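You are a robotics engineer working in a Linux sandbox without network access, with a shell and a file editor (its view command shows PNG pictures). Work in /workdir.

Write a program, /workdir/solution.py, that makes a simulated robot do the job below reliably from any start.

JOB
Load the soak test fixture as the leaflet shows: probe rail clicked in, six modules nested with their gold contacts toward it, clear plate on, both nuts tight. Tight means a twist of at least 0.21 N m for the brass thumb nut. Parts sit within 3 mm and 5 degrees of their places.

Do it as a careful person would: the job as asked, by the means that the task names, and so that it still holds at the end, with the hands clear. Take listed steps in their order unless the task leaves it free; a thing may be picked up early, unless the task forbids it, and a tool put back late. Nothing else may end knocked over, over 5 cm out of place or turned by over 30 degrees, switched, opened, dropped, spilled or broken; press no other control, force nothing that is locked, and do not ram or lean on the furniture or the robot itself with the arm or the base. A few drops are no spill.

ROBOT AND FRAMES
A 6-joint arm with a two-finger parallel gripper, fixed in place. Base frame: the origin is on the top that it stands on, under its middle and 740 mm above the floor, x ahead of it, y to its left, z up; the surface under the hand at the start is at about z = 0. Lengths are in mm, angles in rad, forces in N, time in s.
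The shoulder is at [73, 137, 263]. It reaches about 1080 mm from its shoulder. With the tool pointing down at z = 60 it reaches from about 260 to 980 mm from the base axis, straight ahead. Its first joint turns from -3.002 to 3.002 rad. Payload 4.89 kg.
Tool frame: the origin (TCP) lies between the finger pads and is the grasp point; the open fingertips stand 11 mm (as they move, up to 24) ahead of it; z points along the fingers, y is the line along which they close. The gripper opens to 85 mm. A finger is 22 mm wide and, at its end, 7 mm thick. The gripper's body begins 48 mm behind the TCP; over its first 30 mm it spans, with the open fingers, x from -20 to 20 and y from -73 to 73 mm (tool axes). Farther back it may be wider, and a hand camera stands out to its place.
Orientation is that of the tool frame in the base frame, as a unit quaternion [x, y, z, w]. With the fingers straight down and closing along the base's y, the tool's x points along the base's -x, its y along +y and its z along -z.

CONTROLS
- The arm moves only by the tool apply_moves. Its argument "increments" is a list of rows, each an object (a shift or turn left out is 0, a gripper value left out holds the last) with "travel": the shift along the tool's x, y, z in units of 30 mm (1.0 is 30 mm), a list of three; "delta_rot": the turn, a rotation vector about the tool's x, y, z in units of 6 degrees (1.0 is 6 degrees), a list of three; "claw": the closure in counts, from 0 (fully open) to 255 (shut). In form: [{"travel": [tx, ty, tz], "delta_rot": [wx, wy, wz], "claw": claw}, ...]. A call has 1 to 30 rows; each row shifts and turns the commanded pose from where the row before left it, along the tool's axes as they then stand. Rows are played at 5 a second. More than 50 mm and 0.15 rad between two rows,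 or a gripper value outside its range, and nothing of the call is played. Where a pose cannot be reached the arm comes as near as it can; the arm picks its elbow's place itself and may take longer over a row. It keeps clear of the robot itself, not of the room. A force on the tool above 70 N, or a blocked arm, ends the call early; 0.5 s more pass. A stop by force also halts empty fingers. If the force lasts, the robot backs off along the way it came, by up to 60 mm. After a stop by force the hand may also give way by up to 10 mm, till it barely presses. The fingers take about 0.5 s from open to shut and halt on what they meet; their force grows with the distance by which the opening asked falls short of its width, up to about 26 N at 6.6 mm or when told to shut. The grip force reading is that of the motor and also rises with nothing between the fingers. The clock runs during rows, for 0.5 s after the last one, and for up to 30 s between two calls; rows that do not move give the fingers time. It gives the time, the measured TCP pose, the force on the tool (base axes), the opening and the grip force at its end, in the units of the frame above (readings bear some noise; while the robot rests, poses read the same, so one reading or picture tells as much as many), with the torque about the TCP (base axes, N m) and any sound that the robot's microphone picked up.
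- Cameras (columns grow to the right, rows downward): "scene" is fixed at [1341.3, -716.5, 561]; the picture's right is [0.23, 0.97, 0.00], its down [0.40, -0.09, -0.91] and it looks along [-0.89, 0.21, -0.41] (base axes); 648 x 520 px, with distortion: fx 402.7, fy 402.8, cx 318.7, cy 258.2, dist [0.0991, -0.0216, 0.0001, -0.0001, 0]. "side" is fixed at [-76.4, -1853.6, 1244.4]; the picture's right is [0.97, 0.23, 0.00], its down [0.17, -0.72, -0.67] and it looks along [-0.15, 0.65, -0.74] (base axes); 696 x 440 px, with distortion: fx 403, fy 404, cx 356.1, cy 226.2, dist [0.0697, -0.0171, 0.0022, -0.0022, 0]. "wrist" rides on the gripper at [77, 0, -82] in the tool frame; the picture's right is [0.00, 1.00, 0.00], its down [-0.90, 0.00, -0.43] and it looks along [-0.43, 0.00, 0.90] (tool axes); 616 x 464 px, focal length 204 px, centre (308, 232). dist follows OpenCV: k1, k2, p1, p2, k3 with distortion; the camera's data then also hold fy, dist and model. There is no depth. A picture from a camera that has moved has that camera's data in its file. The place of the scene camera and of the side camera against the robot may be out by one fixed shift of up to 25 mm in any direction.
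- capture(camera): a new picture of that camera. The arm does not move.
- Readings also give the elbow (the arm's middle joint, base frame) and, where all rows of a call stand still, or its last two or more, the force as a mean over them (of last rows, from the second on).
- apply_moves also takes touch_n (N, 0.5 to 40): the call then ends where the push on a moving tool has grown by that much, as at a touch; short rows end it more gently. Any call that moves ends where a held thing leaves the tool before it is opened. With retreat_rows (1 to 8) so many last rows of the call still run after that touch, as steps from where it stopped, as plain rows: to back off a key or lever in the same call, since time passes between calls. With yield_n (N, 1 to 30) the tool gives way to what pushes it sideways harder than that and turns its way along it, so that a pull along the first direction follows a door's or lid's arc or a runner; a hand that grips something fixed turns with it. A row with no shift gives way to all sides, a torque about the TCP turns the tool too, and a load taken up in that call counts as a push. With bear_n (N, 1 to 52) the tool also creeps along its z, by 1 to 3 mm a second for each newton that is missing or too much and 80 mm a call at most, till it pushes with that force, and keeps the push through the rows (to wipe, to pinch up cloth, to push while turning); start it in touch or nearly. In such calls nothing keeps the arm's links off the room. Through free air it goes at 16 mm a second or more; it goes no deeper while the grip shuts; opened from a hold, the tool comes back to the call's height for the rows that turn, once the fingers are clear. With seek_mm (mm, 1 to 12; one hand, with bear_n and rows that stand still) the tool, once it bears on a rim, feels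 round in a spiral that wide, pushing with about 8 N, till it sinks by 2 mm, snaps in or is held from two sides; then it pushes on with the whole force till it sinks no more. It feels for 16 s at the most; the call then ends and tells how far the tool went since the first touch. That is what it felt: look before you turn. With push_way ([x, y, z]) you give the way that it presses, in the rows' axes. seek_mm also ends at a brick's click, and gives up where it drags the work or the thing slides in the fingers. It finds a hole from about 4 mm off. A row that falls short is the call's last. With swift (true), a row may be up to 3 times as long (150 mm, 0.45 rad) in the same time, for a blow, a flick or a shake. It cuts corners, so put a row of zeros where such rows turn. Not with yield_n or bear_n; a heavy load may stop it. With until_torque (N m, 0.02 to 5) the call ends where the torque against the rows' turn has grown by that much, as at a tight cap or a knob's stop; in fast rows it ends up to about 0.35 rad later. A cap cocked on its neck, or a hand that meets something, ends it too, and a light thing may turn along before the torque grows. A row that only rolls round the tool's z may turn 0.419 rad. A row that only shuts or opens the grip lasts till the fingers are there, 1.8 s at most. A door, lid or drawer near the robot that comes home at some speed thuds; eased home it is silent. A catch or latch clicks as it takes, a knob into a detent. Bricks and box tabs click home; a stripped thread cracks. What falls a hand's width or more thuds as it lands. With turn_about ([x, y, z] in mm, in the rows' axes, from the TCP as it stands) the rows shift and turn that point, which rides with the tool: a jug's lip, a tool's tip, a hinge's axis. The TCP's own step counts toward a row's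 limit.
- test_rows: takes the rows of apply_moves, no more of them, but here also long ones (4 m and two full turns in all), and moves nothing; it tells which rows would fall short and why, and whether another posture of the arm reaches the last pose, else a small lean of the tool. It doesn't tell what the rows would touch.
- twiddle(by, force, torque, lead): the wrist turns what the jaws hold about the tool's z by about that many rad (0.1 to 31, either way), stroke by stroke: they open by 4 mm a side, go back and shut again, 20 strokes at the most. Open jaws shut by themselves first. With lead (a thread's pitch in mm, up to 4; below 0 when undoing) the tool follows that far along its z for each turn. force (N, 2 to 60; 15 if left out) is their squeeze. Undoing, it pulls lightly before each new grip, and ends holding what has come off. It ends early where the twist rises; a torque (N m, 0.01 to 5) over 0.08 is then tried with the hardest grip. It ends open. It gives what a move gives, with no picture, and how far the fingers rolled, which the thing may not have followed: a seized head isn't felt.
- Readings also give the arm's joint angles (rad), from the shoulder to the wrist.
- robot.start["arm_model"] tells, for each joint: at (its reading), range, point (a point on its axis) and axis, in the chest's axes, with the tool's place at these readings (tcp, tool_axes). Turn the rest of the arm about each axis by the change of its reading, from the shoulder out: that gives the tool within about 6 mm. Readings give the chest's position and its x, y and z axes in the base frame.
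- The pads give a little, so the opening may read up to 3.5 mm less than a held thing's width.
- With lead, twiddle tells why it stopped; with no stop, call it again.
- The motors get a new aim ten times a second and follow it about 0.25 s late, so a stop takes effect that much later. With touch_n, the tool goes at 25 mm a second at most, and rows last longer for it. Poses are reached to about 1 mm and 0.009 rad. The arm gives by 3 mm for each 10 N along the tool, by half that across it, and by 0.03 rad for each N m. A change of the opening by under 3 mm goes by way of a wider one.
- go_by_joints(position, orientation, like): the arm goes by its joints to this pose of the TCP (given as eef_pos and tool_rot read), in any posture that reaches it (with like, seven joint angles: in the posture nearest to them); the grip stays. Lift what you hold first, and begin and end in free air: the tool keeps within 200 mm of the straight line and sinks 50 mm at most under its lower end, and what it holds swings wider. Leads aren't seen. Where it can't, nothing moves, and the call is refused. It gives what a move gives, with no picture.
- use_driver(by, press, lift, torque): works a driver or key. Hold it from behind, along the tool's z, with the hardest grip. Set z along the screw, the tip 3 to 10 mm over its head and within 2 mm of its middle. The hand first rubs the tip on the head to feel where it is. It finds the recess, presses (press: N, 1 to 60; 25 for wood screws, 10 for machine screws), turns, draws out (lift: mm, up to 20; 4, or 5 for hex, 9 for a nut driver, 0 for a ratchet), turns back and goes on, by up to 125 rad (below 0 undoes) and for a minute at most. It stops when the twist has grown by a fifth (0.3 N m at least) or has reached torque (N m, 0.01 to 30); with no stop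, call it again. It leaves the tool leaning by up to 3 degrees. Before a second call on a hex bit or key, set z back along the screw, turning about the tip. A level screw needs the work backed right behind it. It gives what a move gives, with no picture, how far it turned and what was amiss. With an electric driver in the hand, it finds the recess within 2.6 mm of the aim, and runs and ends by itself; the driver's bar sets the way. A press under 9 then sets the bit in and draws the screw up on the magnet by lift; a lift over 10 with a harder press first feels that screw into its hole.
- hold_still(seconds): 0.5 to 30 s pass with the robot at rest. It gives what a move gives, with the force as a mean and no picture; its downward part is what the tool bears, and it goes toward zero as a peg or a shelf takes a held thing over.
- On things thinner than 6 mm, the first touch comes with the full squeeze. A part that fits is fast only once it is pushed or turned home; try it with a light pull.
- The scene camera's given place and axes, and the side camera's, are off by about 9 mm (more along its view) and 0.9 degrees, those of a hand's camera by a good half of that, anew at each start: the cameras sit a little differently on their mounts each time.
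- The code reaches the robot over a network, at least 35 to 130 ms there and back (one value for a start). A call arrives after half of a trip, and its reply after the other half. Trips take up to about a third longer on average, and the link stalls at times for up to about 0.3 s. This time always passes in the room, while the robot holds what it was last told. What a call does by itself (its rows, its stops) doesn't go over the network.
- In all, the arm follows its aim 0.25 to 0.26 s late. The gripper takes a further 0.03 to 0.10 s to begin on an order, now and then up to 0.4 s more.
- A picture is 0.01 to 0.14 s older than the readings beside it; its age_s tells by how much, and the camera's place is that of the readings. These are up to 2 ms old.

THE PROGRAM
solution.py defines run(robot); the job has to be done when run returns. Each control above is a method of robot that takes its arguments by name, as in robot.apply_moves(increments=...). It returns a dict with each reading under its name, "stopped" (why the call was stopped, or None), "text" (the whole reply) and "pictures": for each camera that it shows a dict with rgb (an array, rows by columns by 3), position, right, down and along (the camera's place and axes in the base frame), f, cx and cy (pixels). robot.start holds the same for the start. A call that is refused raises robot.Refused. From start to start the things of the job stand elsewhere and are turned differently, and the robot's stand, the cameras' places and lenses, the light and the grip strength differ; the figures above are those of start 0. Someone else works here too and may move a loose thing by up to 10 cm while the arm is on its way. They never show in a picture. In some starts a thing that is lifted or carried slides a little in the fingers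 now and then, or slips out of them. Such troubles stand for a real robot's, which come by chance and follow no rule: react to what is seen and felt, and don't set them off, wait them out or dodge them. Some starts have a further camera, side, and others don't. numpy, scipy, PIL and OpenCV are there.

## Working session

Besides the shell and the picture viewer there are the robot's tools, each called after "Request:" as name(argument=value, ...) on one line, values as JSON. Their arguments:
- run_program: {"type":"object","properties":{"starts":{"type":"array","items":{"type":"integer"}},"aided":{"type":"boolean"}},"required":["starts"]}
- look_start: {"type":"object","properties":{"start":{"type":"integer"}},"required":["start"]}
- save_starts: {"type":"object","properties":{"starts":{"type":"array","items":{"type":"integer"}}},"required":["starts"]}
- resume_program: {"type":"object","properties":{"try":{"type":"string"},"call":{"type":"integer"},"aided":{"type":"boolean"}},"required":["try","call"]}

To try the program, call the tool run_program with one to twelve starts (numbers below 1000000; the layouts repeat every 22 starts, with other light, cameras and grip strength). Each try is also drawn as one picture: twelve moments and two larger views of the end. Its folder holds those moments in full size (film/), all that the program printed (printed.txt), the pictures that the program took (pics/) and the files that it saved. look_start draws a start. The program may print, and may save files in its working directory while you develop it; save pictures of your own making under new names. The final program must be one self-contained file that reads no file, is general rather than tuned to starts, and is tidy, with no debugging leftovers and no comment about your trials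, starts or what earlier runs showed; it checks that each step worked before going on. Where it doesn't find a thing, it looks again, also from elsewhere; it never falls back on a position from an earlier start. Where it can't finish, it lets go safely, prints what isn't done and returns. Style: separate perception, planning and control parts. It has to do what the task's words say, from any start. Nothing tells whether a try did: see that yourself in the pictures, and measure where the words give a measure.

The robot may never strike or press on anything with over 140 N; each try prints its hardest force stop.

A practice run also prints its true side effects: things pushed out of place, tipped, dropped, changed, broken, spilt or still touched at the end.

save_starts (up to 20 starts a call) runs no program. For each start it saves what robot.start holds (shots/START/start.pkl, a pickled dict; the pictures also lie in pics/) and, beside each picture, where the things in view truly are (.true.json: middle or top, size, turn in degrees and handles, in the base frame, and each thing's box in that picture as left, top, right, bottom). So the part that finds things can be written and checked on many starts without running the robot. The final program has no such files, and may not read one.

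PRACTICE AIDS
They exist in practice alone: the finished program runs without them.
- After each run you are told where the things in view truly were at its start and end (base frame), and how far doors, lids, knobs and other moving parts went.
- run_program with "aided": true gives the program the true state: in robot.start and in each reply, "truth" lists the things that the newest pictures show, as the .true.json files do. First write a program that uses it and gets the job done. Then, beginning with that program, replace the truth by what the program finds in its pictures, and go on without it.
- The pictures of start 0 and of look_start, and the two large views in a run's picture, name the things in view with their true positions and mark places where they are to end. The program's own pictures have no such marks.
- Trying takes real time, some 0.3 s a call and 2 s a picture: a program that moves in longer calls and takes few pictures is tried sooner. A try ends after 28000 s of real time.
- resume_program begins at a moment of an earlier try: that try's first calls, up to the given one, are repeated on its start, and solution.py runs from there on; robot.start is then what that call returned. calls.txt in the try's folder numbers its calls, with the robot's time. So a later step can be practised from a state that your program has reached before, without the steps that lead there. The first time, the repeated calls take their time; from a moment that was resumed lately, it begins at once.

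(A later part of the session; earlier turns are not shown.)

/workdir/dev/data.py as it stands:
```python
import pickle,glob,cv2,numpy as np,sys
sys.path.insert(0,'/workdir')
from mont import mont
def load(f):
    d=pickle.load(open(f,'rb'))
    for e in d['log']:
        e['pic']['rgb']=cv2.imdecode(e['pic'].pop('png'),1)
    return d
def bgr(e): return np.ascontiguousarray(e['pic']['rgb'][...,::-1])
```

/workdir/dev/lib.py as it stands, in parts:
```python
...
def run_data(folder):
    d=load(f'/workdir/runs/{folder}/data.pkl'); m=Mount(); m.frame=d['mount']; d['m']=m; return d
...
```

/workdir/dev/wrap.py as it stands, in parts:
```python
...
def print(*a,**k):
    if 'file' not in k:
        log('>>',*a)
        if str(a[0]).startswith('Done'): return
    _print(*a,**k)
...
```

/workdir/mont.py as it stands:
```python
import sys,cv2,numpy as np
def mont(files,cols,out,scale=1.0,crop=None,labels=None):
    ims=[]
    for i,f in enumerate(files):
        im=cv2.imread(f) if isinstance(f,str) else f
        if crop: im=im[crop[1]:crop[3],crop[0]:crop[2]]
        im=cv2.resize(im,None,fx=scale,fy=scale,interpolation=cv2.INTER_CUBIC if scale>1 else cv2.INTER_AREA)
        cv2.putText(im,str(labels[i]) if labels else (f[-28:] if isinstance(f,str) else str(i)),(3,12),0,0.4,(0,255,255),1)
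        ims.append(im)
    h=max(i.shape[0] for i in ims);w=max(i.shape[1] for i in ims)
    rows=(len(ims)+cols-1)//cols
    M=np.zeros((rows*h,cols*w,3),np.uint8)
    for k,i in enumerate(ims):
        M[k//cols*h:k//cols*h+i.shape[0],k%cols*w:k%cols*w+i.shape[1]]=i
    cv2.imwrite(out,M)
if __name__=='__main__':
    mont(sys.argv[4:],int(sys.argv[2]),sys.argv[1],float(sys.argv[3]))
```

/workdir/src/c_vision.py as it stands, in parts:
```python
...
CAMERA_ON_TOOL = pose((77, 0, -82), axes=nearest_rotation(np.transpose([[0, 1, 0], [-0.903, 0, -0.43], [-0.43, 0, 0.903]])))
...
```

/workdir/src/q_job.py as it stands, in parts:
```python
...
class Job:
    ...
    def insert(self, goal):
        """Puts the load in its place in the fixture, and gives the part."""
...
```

```bash
cd /workdir; grep -H -B3 "slipped" runs/02*/log.txt | cut -c1-200 | grep -v "^--" | head -40; python - <<'E'
import sys; sys.path.insert(0,'/workdir/dev')
from lib import *
d=run_data('023_start10')
for i,e in enumerate(d['log']):
    for t in e['truth']:
        if t.get('tilt',0)>20: print(i,e['tag'],t['centre'],t['tilt'],t['yaw'],t['size'] if 'size' in t else '',np.linalg.norm((e['tool']@CAMERA_ON_TOOL)[:3,3]-t['centre']).round())
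E
```

```text
runs/021_start2/log.txt-[576|70]   hover shows 1.00 sup 0.63 [ 0.6 -0.  -2.3] 
runs/021_start2/log.txt-[583|70]   grip 28.1 37.6 F [-0.3  0.1  0.6] 
runs/021_start2/log.txt-[587|70]    ! stopped in row 16: the held thing left the tool; the commanded pose is now the measured one   [540.7, -109.9, 95.8] 0.0  
runs/021_start2/log.txt:[587|70] >> Trying again: the part slipped out of the fingers.
runs/023_start10/log.txt-[97|19]   hover shows 1.00 sup 0.94 [ 0.  -0.  -0.1] 
runs/023_start10/log.txt-[102|19]   grip 23.9 21.8 F [0.1 0.3 0.8] 
runs/023_start10/log.txt-[106|19]    ! the held thing left the tool; the commanded pose   [249.4, -373.0, 99.9] 0.0  
runs/023_start10/log.txt:[106|19] >> Trying again: the part slipped out of the fingers.
runs/023_start10/log.txt-[375|54]   hover shows 1.00 sup 0.70 [-0.1 -0.2  0.4] 
runs/023_start10/log.txt-[381|54]   grip 24.8 21.8 F [-0.4  0.1  0.7] 
runs/023_start10/log.txt-[388|54]    ! the held thing left the tool; the commanded pose   [654.1, -143.0, 105.7] 0.4  
runs/023_start10/log.txt:[388|54] >> Trying again: the part slipped out of the fingers.
runs/023_start3/log.txt-[453|55]   hover shows 1.00 sup 0.68 [ 0.1  0.1 -0.2] 
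runs/023_start3/log.txt-[458|55]   grip 24.7 31.0 F [-0.1  0.2  0. ] 
runs/023_start3/log.txt-[460|55]    ! the held thing left the tool; the commanded pose   [929.0, -204.7, 72.9] 0.0  
runs/023_start3/log.txt:[460|55] >> Trying again: the part slipped out of the fingers.
runs/023_start3/log.txt-[499|61]   hover shows 1.00 sup 0.67 [-0.1  0.2 -0. ] 
runs/023_start3/log.txt-[505|61]   grip 25.0 30.7 F [-0.3  0.2  0.3] 
runs/023_start3/log.txt-[512|61]    ! the held thing left the tool; the commanded pose   [870.5, -209.9, 106.6] 0.1  
runs/023_start3/log.txt:[512|61] >> Trying again: the part slipped out of the fingers.
54 ['inspect'] [790.0, -155.0, 15.0] 90 108.0 [32.0, 40.0, 28.0] 246.0
55 ['inspect'] [790.0, -155.0, 15.0] 90 108.0 [32.0, 40.0, 28.0] 207.0
56 ['inspect'] [790.0, -155.0, 15.0] 90 108.0 [32.0, 40.0, 28.0] 213.0
57 ['inspect'] [790.0, -155.0, 15.0] 90 108.0 [32.0, 40.0, 28.0] 214.0
58 ['pick'] [790.0, -155.0, 15.0] 90 108.0 [32.0, 40.0, 28.0] 207.0
59 ['measure_load'] [790.0, -155.0, 15.0] 90 108.0 [32.0, 40.0, 28.0] 347.0
60 ['confirm'] [790.0, -155.0, 15.0] 90 108.0 [32.0, 40.0, 28.0] 363.0
61 ['confirm'] [790.0, -155.0, 15.0] 90 108.0 [32.0, 40.0, 28.0] 331.0
62 ['sweep'] [790.0, -155.0, 15.0] 90 108.0 [32.0, 40.0, 28.0] 478.0
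63 ['sweep'] [790.0, -155.0, 15.0] 90 108.0 [32.0, 40.0, 28.0] 547.0
64 ['sweep'] [790.0, -155.0, 15.0] 90 108.0 [32.0, 40.0, 28.0] 337.0
65 ['sweep'] [790.0, -155.0, 15.0] 90 108.0 [32.0, 40.0, 28.0] 397.0
66 ['sweep'] [790.0, -155.0, 15.0] 90 108.0 [32.0, 40.0, 28.0] 316.0
67 ['sweep'] [790.0, -155.0, 15.0] 90 108.0 [32.0, 40.0, 28.0] 373.0
68 ['sweep'] [790.0, -155.0, 15.0] 90 108.0 [32.0, 40.0, 28.0] 447.0
69 ['sweep'] [790.0, -155.0, 15.0] 90 108.0 [32.0, 40.0, 28.0] 449.0
70 ['sweep'] [790.0, -155.0, 15.0] 90 108.0 [32.0, 40.0, 28.0] 537.0
71 ['sweep'] [790.0, -155.0, 15.0] 90 108.0 [32.0, 40.0, 28.0] 688.0
72 ['sweep'] [790.0, -155.0, 15.0] 90 108.0 [32.0, 40.0, 28.0] 705.0
73 ['sweep'] [790.0, -155.0, 15.0] 90 108.0 [32.0, 40.0, 28.0] 881.0
74 ['sweep'] [790.0, -155.0, 15.0] 90 108.0 [32.0, 40.0, 28.0] 865.0
75 ['sweep'] [790.0, -155.0, 15.0] 90 108.0 [32.0, 40.0, 28.0] 737.0
76 ['sweep'] [790.0, -155.0, 15.0] 90 108.0 [32.0, 40.0, 28.0] 647.0
77 ['sweep'] [790.0, -155.0, 15.0] 90 108.0 [32.0, 40.0, 28.0] 562.0
78 ['sweep'] [790.0, -155.0, 15.0] 90 108.0 [32.0, 40.0, 28.0] 353.0
79 ['sweep'] [790.0, -155.0, 15.0] 90 108.0 [32.0, 40.0, 28.0] 365.0
80 ['sweep'] [790.0, -155.0, 15.0] 90 108.0 [32.0, 40.0, 28.0] 286.0
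81 ['sweep'] [790.0, -155.0, 15.0] 90 108.0 [32.0, 40.0, 28.0] 295.0
82 ['sweep'] [790.0, -155.0, 15.0] 90 108.0 [32.0, 40.0, 28.0] 314.0
83 ['sweep'] [790.0, -155.0, 15.0] 90 108.0 [32.0, 40.0, 28.0] 314.0
84 ['sweep'] [790.0, -155.0, 15.0] 90 108.0 [32.0, 40.0, 28.0] 433.0
85 ['sweep'] [790.0, -155.0, 15.0] 90 108.0 [32.0, 40.0, 28.0] 511.0
86 ['sweep'] [790.0, -155.0, 15.0] 90 108.0 [32.0, 40.0, 28.0] 467.0
87 ['sweep'] [790.0, -155.0, 15.0] 90 108.0 [32.0, 40.0, 28.0] 545.0
88 ['sweep'] [790.0, -155.0, 15.0] 90 108.0 [32.0, 40.0, 28.0] 457.0
89 ['sweep'] [790.0, -155.0, 15.0] 90 108.0 [32.0, 40.0, 28.0] 709.0
90 ['sweep'] [790.0, -155.0, 15.0] 90 108.0 [32.0, 40.0, 28.0] 710.0
91 ['sweep'] [790.0, -155.0, 15.0] 90 108.0 [32.0, 40.0, 28.0] 908.0
92 ['sweep'] [790.0, -155.0, 15.0] 90 108.0 [32.0, 40.0, 28.0] 560.0
93 ['sweep'] [790.0, -155.0, 15.0] 90 108.0 [32.0, 40.0, 28.0] 558.0
94 ['sweep'] [790.0, -155.0, 15.0] 90 108.0 [32.0, 40.0, 28.0] 446.0
95 ['sweep'] [790.0, -155.0, 15.0] 90 108.0 [32.0, 40.0, 28.0] 371.0
96 ['sweep'] [790.0, -155.0, 15.0] 90 108.0 [32.0, 40.0, 28.0] 277.0
97 ['sweep'] [790.0, -155.0, 15.0] 90 108.0 [32.0, 40.0, 28.0] 234.0
98 ['inspect'] [790.0, -155.0, 15.0] 90 108.0 [32.0, 40.0, 28.0] 178.0
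99 ['inspect'] [790.0, -155.0, 15.0] 90 108.0 [32.0, 40.0, 28.0] 180.0
100 ['sweep'] [790.0, -155.0, 15.0] 90 108.0 [32.0, 40.0, 28.0] 311.0
101 ['sweep'] [790.0, -155.0, 15.0] 90 108.0 [32.0, 40.0, 28.0] 353.0
102 ['sweep'] [790.0, -155.0, 15.0] 90 108.0 [32.0, 40.0, 28.0] 393.0
103 ['sweep'] [790.0, -155.0, 15.0] 90 108.0 [32.0, 40.0, 28.0] 332.0
104 ['sweep'] [790.0, -155.0, 15.0] 90 108.0 [32.0, 40.0, 28.0] 497.0
105 ['sweep'] [790.0, -155.0, 15.0] 90 108.0 [32.0, 40.0, 28.0] 507.0
106 ['sweep'] [790.0, -155.0, 15.0] 90 108.0 [32.0, 40.0, 28.0] 737.0
107 ['sweep'] [790.0, -155.0, 15.0] 90 108.0 [32.0, 40.0, 28.0] 675.0
108 ['sweep'] [790.0, -155.0, 15.0] 90 108.0 [32.0, 40.0, 28.0] 567.0
109 ['sweep'] [790.0, -155.0, 15.0] 90 108.0 [32.0, 40.0, 28.0] 404.0
110 ['sweep'] [790.0, -155.0, 15.0] 90 108.0 [32.0, 40.0, 28.0] 484.0
111 ['sweep'] [790.0, -155.0, 15.0] 90 108.0 [32.0, 40.0, 28.0] 397.0
112 ['sweep'] [790.0, -155.0, 15.0] 90 108.0 [32.0, 40.0, 28.0] 882.0
113 ['sweep'] [790.0, -155.0, 15.0] 90 108.0 [32.0, 40.0, 28.0] 882.0
114 ['sweep'] [790.0, -155.0, 15.0] 90 108.0 [32.0, 40.0, 28.0] 907.0
115 ['sweep'] [790.0, -155.0, 15.0] 90 108.0 [32.0, 40.0, 28.0] 711.0
116 ['sweep'] [790.0, -155.0, 15.0] 90 108.0 [32.0, 40.0, 28.0] 709.0
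117 ['sweep'] [790.0, -155.0, 15.0] 90 108.0 [32.0, 40.0, 28.0] 558.0
118 ['sweep'] [790.0, -155.0, 15.0] 90 108.0 [32.0, 40.0, 28.0] 644.0
119 ['sweep'] [790.0, -155.0, 15.0] 90 108.0 [32.0, 40.0, 28.0] 439.0
120 ['sweep'] [790.0, -155.0, 15.0] 90 108.0 [32.0, 40.0, 28.0] 433.0
121 ['sweep'] [790.0, -155.0, 15.0] 90 108.0 [32.0, 40.0, 28.0] 263.0
122 ['sweep'] [790.0, -155.0, 15.0] 90 108.0 [32.0, 40.0, 28.0] 230.0
123 ['sweep'] [790.0, -155.0, 15.0] 90 108.0 [32.0, 40.0, 28.0] 313.0
124 ['sweep'] [790.0, -155.0, 15.0] 90 108.0 [32.0, 40.0, 28.0] 313.0
125 ['sweep'] [790.0, -155.0, 15.0] 90 108.0 [32.0, 40.0, 28.0] 312.0
126 ['sweep'] [790.0, -155.0, 15.0] 90 108.0 [32.0, 40.0, 28.0] 364.0
127 ['sweep'] [790.0, -155.0, 15.0] 90 108.0 [32.0, 40.0, 28.0] 276.0
128 ['sweep'] [790.0, -155.0, 15.0] 90 108.0 [32.0, 40.0, 28.0] 231.0
129 ['inspect'] [790.0, -155.0, 15.0] 90 108.0 [32.0, 40.0, 28.0] 180.0
130 ['inspect'] [790.0, -155.0, 15.0] 90 108.0 [32.0, 40.0, 28.0] 179.0
131 ['sweep'] [790.0, -155.0, 15.0] 90 108.0 [32.0, 40.0, 28.0] 312.0
132 ['sweep'] [790.0, -155.0, 15.0] 90 108.0 [32.0, 40.0, 28.0] 352.0
133 ['sweep'] [790.0, -155.0, 15.0] 90 108.0 [32.0, 40.0, 28.0] 393.0
134 ['sweep'] [790.0, -155.0, 15.0] 90 108.0 [32.0, 40.0, 28.0] 333.0
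135 ['sweep'] [790.0, -155.0, 15.0] 90 108.0 [32.0, 40.0, 28.0] 496.0
136 ['sweep'] [790.0, -155.0, 15.0] 90 108.0 [32.0, 40.0, 28.0] 508.0
137 ['sweep'] [790.0, -155.0, 15.0] 90 108.0 [32.0, 40.0, 28.0] 736.0
138 ['sweep'] [790.0, -155.0, 15.0] 90 108.0 [32.0, 40.0, 28.0] 675.0
139 ['sweep'] [790.0, -155.0, 15.0] 90 108.0 [32.0, 40.0, 28.0] 568.0
140 ['sweep'] [790.0, -155.0, 15.0] 90 108.0 [32.0, 40.0, 28.0] 404.0
141 ['sweep'] [790.0, -155.0, 15.0] 90 108.0 [32.0, 40.0, 28.0] 486.0
142 ['sweep'] [790.0, -155.0, 15.0] 90 108.0 [32.0, 40.0, 28.0] 413.0
143 ['sweep'] [790.0, -155.0, 15.0] 90 108.0 [32.0, 40.0, 28.0] 789.0
144 ['sweep'] [790.0, -155.0, 15.0] 90 108.0 [32.0, 40.0, 28.0] 882.0
145 ['sweep'] [790.0, -155.0, 15.0] 90 108.0 [32.0, 40.0, 28.0] 907.0
146 ['sweep'] [790.0, -155.0, 15.0] 90 108.0 [32.0, 40.0, 28.0] 708.0
147 ['sweep'] [790.0, -155.0, 15.0] 90 108.0 [32.0, 40.0, 28.0] 710.0
148 ['sweep'] [790.0, -155.0, 15.0] 90 108.0 [32.0, 40.0, 28.0] 557.0
149 ['sweep'] [790.0, -155.0, 15.0] 90 108.0 [32.0, 40.0, 28.0] 644.0
150 ['sweep'] [790.0, -155.0, 15.0] 90 108.0 [32.0, 40.0, 28.0] 441.0
151 ['sweep'] [790.0, -155.0, 15.0] 90 108.0 [32.0, 40.0, 28.0] 432.0
152 ['sweep'] [790.0, -155.0, 15.0] 90 108.0 [32.0, 40.0, 28.0] 265.0
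153 ['sweep'] [790.0, -155.0, 15.0] 90 108.0 [32.0, 40.0, 28.0] 230.0
154 ['sweep'] [790.0, -155.0, 15.0] 90 108.0 [32.0, 40.0, 28.0] 313.0
155 ['sweep'] [790.0, -155.0, 15.0] 90 108.0 [32.0, 40.0, 28.0] 314.0
156 ['sweep'] [790.0, -155.0, 15.0] 90 108.0 [32.0, 40.0, 28.0] 315.0
157 ['sweep'] [790.0, -155.0, 15.0] 90 108.0 [32.0, 40.0, 28.0] 363.0
158 ['sweep'] [790.0, -155.0, 15.0] 90 108.0 [32.0, 40.0, 28.0] 277.0
159 ['sweep'] [790.0, -155.0, 15.0] 90 108.0 [32.0, 40.0, 28.0] 232.0
160 ['inspect'] [790.0, -155.0, 15.0] 90 108.0 [32.0, 40.0, 28.0] 180.0
161 ['inspect'] [790.0, -155.0, 15.0] 90 108.0 [32.0, 40.0, 28.0] 179.0
162 ['sweep'] [790.0, -155.0, 15.0] 90 108.0 [32.0, 40.0, 28.0] 311.0
163 ['sweep'] [790.0, -155.0, 15.0] 90 108.0 [32.0, 40.0, 28.0] 351.0
164 ['sweep'] [790.0, -155.0, 15.0] 90 108.0 [32.0, 40.0, 28.0] 393.0
165 ['sweep'] [790.0, -155.0, 15.0] 90 108.0 [32.0, 40.0, 28.0] 334.0
166 ['inspect'] [790.0, -155.0, 15.0] 90 108.0 [32.0, 40.0, 28.0] 178.0
167 ['inspect'] [790.0, -155.0, 15.0] 90 108.0 [32.0, 40.0, 28.0] 181.0
168 ['sweep'] [790.0, -155.0, 15.0] 90 108.0 [32.0, 40.0, 28.0] 321.0
169 ['sweep'] [790.0, -155.0, 15.0] 90 108.0 [32.0, 40.0, 28.0] 381.0
170 ['sweep'] [790.0, -155.0, 15.0] 90 108.0 [32.0, 40.0, 28.0] 612.0
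171 ['sweep'] [790.0, -155.0, 15.0] 90 108.0 [32.0, 40.0, 28.0] 606.0
172 ['sweep'] [790.0, -155.0, 15.0] 90 108.0 [32.0, 40.0, 28.0] 767.0
173 ['sweep'] [790.0, -155.0, 15.0] 90 108.0 [32.0, 40.0, 28.0] 884.0
174 ['sweep'] [790.0, -155.0, 15.0] 90 108.0 [32.0, 40.0, 28.0] 881.0
175 ['sweep'] [790.0, -155.0, 15.0] 90 108.0 [32.0, 40.0, 28.0] 718.0
176 ['sweep'] [790.0, -155.0, 15.0] 90 108.0 [32.0, 40.0, 28.0] 638.0
177 ['sweep'] [790.0, -155.0, 15.0] 90 108.0 [32.0, 40.0, 28.0] 440.0
178 ['sweep'] [790.0, -155.0, 15.0] 90 108.0 [32.0, 40.0, 28.0] 419.0
179 ['sweep'] [790.0, -155.0, 15.0] 90 108.0 [32.0, 40.0, 28.0] 449.0
180 ['sweep'] [790.0, -155.0, 15.0] 90 108.0 [32.0, 40.0, 28.0] 396.0
181 ['sweep'] [790.0, -155.0, 15.0] 90 108.0 [32.0, 40.0, 28.0] 360.0
182 ['sweep'] [790.0, -155.0, 15.0] 90 108.0 [32.0, 40.0, 28.0] 315.0
183 ['sweep'] [790.0, -155.0, 15.0] 90 108.0 [32.0, 40.0, 28.0] 362.0
184 ['sweep'] [790.0, -155.0, 15.0] 90 108.0 [32.0, 40.0, 28.0] 277.0
185 ['sweep'] [790.0, -155.0, 15.0] 90 108.0 [32.0, 40.0, 28.0] 232.0
186 ['inspect'] [790.0, -155.0, 15.0] 90 108.0 [32.0, 40.0, 28.0] 179.0
187 ['inspect'] [790.0, -155.0, 15.0] 90 108.0 [32.0, 40.0, 28.0] 180.0
188 ['sweep'] [790.0, -155.0, 15.0] 90 108.0 [32.0, 40.0, 28.0] 311.0
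189 ['sweep'] [790.0, -155.0, 15.0] 90 108.0 [32.0, 40.0, 28.0] 352.0
190 ['sweep'] [790.0, -155.0, 15.0] 90 108.0 [32.0, 40.0, 28.0] 393.0
191 ['sweep'] [790.0, -155.0, 15.0] 90 108.0 [32.0, 40.0, 28.0] 334.0
192 ['sweep'] [790.0, -155.0, 15.0] 90 108.0 [32.0, 40.0, 28.0] 499.0
193 ['sweep'] [790.0, -155.0, 15.0] 90 108.0 [32.0, 40.0, 28.0] 507.0
194 ['sweep'] [790.0, -155.0, 15.0] 90 108.0 [32.0, 40.0, 28.0] 766.0
195 ['sweep'] [790.0, -155.0, 15.0] 90 108.0 [32.0, 40.0, 28.0] 881.0
196 ['sweep'] [790.0, -155.0, 15.0] 90 108.0 [32.0, 40.0, 28.0] 882.0
197 ['sweep'] [790.0, -155.0, 15.0] 90 108.0 [32.0, 40.0, 28.0] 717.0
198 ['sweep'] [790.0, -155.0, 15.0] 90 108.0 [32.0, 40.0, 28.0] 639.0
199 ['sweep'] [790.0, -155.0, 15.0] 90 108.0 [32.0, 40.0, 28.0] 442.0
200 ['sweep'] [790.0, -155.0, 15.0] 90 108.0 [32.0, 40.0, 28.0] 418.0
201 ['sweep'] [790.0, -155.0, 15.0] 90 108.0 [32.0, 40.0, 28.0] 451.0
202 ['sweep'] [790.0, -155.0, 15.0] 90 108.0 [32.0, 40.0, 28.0] 445.0
203 ['sweep'] [790.0, -155.0, 15.0] 90 108.0 [32.0, 40.0, 28.0] 510.0
204 ['sweep'] [790.0, -155.0, 15.0] 90 108.0 [32.0, 40.0, 28.0] 547.0
205 ['sweep'] [790.0, -155.0, 15.0] 90 108.0 [32.0, 40.0, 28.0] 459.0
206 ['sweep'] [790.0, -155.0, 15.0] 90 108.0 [32.0, 40.0, 28.0] 381.0
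207 ['sweep'] [790.0, -155.0, 15.0] 90 108.0 [32.0, 40.0, 28.0] 343.0
208 ['sweep'] [790.0, -155.0, 15.0] 90 108.0 [32.0, 40.0, 28.0] 541.0
209 ['sweep'] [790.0, -155.0, 15.0] 90 108.0 [32.0, 40.0, 28.0] 592.0
210 ['sweep'] [790.0, -155.0, 15.0] 90 108.0 [32.0, 40.0, 28.0] 710.0
211 ['sweep'] [790.0, -155.0, 15.0] 90 108.0 [32.0, 40.0, 28.0] 709.0
212 ['sweep'] [790.0, -155.0, 15.0] 90 108.0 [32.0, 40.0, 28.0] 907.0
213 ['sweep'] [790.0, -155.0, 15.0] 90 108.0 [32.0, 40.0, 28.0] 559.0
214 ['sweep'] [790.0, -155.0, 15.0] 90 108.0 [32.0, 40.0, 28.0] 557.0
215 ['sweep'] [790.0, -155.0, 15.0] 90 108.0 [32.0, 40.0, 28.0] 446.0
216 ['sweep'] [790.0, -155.0, 15.0] 90 108.0 [32.0, 40.0, 28.0] 372.0
217 ['sweep'] [790.0, -155.0, 15.0] 90 108.0 [32.0, 40.0, 28.0] 277.0
218 ['sweep'] [790.0, -155.0, 15.0] 90 108.0 [32.0, 40.0, 28.0] 233.0
219 ['inspect'] [790.0, -155.0, 15.0] 90 108.0 [32.0, 40.0, 28.0] 179.0
220 ['inspect'] [790.0, -155.0, 15.0] 90 108.0 [32.0, 40.0, 28.0] 178.0
221 ['sweep'] [790.0, -155.0, 15.0] 90 108.0 [32.0, 40.0, 28.0] 311.0
222 ['sweep'] [790.0, -155.0, 15.0] 90 108.0 [32.0, 40.0, 28.0] 352.0
223 ['sweep'] [790.0, -155.0, 15.0] 90 108.0 [32.0, 40.0, 28.0] 392.0
224 ['sweep'] [790.0, -155.0, 15.0] 90 108.0 [32.0, 40.0, 28.0] 335.0
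225 ['sweep'] [790.0, -155.0, 15.0] 90 108.0 [32.0, 40.0, 28.0] 498.0
226 ['sweep'] [790.0, -155.0, 15.0] 90 108.0 [32.0, 40.0, 28.0] 507.0
227 ['sweep'] [790.0, -155.0, 15.0] 90 108.0 [32.0, 40.0, 28.0] 765.0
228 ['sweep'] [790.0, -155.0, 15.0] 90 108.0 [32.0, 40.0, 28.0] 883.0
229 ['sweep'] [790.0, -155.0, 15.0] 90 108.0 [32.0, 40.0, 28.0] 882.0
230 ['sweep'] [790.0, -155.0, 15.0] 90 108.0 [32.0, 40.0, 28.0] 718.0
231 ['sweep'] [790.0, -155.0, 15.0] 90 108.0 [32.0, 40.0, 28.0] 639.0
232 ['sweep'] [790.0, -155.0, 15.0] 90 108.0 [32.0, 40.0, 28.0] 442.0
233 ['sweep'] [790.0, -155.0, 15.0] 90 108.0 [32.0, 40.0, 28.0] 417.0
234 ['sweep'] [790.0, -155.0, 15.0] 90 108.0 [32.0, 40.0, 28.0] 451.0
235 ['sweep'] [790.0, -155.0, 15.0] 90 108.0 [32.0, 40.0, 28.0] 446.0
236 ['sweep'] [790.0, -155.0, 15.0] 90 108.0 [32.0, 40.0, 28.0] 510.0
237 ['sweep'] [790.0, -155.0, 15.0] 90 108.0 [32.0, 40.0, 28.0] 545.0
238 ['sweep'] [790.0, -155.0, 15.0] 90 108.0 [32.0, 40.0, 28.0] 460.0
239 ['sweep'] [790.0, -155.0, 15.0] 90 108.0 [32.0, 40.0, 28.0] 380.0
240 ['sweep'] [790.0, -155.0, 15.0] 90 108.0 [32.0, 40.0, 28.0] 345.0
241 ['sweep'] [790.0, -155.0, 15.0] 90 108.0 [32.0, 40.0, 28.0] 540.0
242 ['sweep'] [790.0, -155.0, 15.0] 90 108.0 [32.0, 40.0, 28.0] 593.0
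243 ['sweep'] [790.0, -155.0, 15.0] 90 108.0 [32.0, 40.0, 28.0] 709.0
244 ['sweep'] [790.0, -155.0, 15.0] 90 108.0 [32.0, 40.0, 28.0] 710.0
245 ['sweep'] [790.0, -155.0, 15.0] 90 108.0 [32.0, 40.0, 28.0] 909.0
246 ['sweep'] [790.0, -155.0, 15.0] 90 108.0 [32.0, 40.0, 28.0] 556.0
247 ['sweep'] [790.0, -155.0, 15.0] 90 108.0 [32.0, 40.0, 28.0] 558.0
248 ['sweep'] [790.0, -155.0, 15.0] 90 108.0 [32.0, 40.0, 28.0] 448.0
249 ['sweep'] [790.0, -155.0, 15.0] 90 108.0 [32.0, 40.0, 28.0] 372.0
250 ['sweep'] [790.0, -155.0, 15.0] 90 108.0 [32.0, 40.0, 28.0] 277.0
251 ['sweep'] [790.0, -155.0, 15.0] 90 108.0 [32.0, 40.0, 28.0] 235.0
252 ['inspect'] [790.0, -155.0, 15.0] 90 108.0 [32.0, 40.0, 28.0] 178.0
253 ['inspect'] [790.0, -155.0, 15.0] 90 108.0 [32.0, 40.0, 28.0] 180.0
254 ['sweep'] [790.0, -155.0, 15.0] 90 108.0 [32.0, 40.0, 28.0] 312.0
255 ['sweep'] [790.0, -155.0, 15.0] 90 108.0 [32.0, 40.0, 28.0] 350.0
256 ['sweep'] [790.0, -155.0, 15.0] 90 108.0 [32.0, 40.0, 28.0] 394.0
257 ['sweep'] [790.0, -155.0, 15.0] 90 108.0 [32.0, 40.0, 28.0] 334.0
258 ['inspect'] [790.0, -155.0, 15.0] 90 108.0 [32.0, 40.0, 28.0] 180.0
259 ['inspect'] [790.0, -155.0, 15.0] 90 108.0 [32.0, 40.0, 28.0] 180.0
260 ['sweep'] [790.0, -155.0, 15.0] 90 108.0 [32.0, 40.0, 28.0] 320.0
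261 ['sweep'] [790.0, -155.0, 15.0] 90 108.0 [32.0, 40.0, 28.0] 381.0
262 ['sweep'] [790.0, -155.0, 15.0] 90 108.0 [32.0, 40.0, 28.0] 611.0
263 ['sweep'] [790.0, -155.0, 15.0] 90 108.0 [32.0, 40.0, 28.0] 608.0
264 ['sweep'] [790.0, -155.0, 15.0] 90 108.0 [32.0, 40.0, 28.0] 764.0
265 ['sweep'] [790.0, -155.0, 15.0] 90 108.0 [32.0, 40.0, 28.0] 884.0
266 ['sweep'] [790.0, -155.0, 15.0] 90 108.0 [32.0, 40.0, 28.0] 881.0
267 ['sweep'] [790.0, -155.0, 15.0] 90 108.0 [32.0, 40.0, 28.0] 718.0
268 ['sweep'] [790.0, -155.0, 15.0] 90 108.0 [32.0, 40.0, 28.0] 640.0
269 ['sweep'] [790.0, -155.0, 15.0] 90 108.0 [32.0, 40.0, 28.0] 441.0
270 ['sweep'] [790.0, -155.0, 15.0] 90 108.0 [32.0, 40.0, 28.0] 418.0
271 ['sweep'] [790.0, -155.0, 15.0] 90 108.0 [32.0, 40.0, 28.0] 451.0
272 ['sweep'] [790.0, -155.0, 15.0] 90 108.0 [32.0, 40.0, 28.0] 396.0
273 ['sweep'] [790.0, -155.0, 15.0] 90 108.0 [32.0, 40.0, 28.0] 362.0
274 ['sweep'] [790.0, -155.0, 15.0] 90 108.0 [32.0, 40.0, 28.0] 315.0
275 ['sweep'] [790.0, -155.0, 15.0] 90 108.0 [32.0, 40.0, 28.0] 364.0
276 ['sweep'] [790.0, -155.0, 15.0] 90 108.0 [32.0, 40.0, 28.0] 276.0
277 ['sweep'] [790.0, -155.0, 15.0] 90 108.0 [32.0, 40.0, 28.0] 232.0
278 ['inspect'] [790.0, -155.0, 15.0] 90 108.0 [32.0, 40.0, 28.0] 178.0
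279 ['inspect'] [790.0, -155.0, 15.0] 90 108.0 [32.0, 40.0, 28.0] 180.0
280 ['sweep'] [790.0, -155.0, 15.0] 90 108.0 [32.0, 40.0, 28.0] 312.0
281 ['sweep'] [790.0, -155.0, 15.0] 90 108.0 [32.0, 40.0, 28.0] 349.0
282 ['sweep'] [790.0, -155.0, 15.0] 90 108.0 [32.0, 40.0, 28.0] 395.0
283 ['sweep'] [790.0, -155.0, 15.0] 90 108.0 [32.0, 40.0, 28.0] 334.0
284 ['inspect'] [790.0, -155.0, 15.0] 90 108.0 [32.0, 40.0, 28.0] 180.0
285 ['inspect'] [790.0, -155.0, 15.0] 90 108.0 [32.0, 40.0, 28.0] 179.0
286 ['stand_clear'] [790.0, -155.0, 15.0] 90 108.0 [32.0, 40.0, 28.0] 479.0
```

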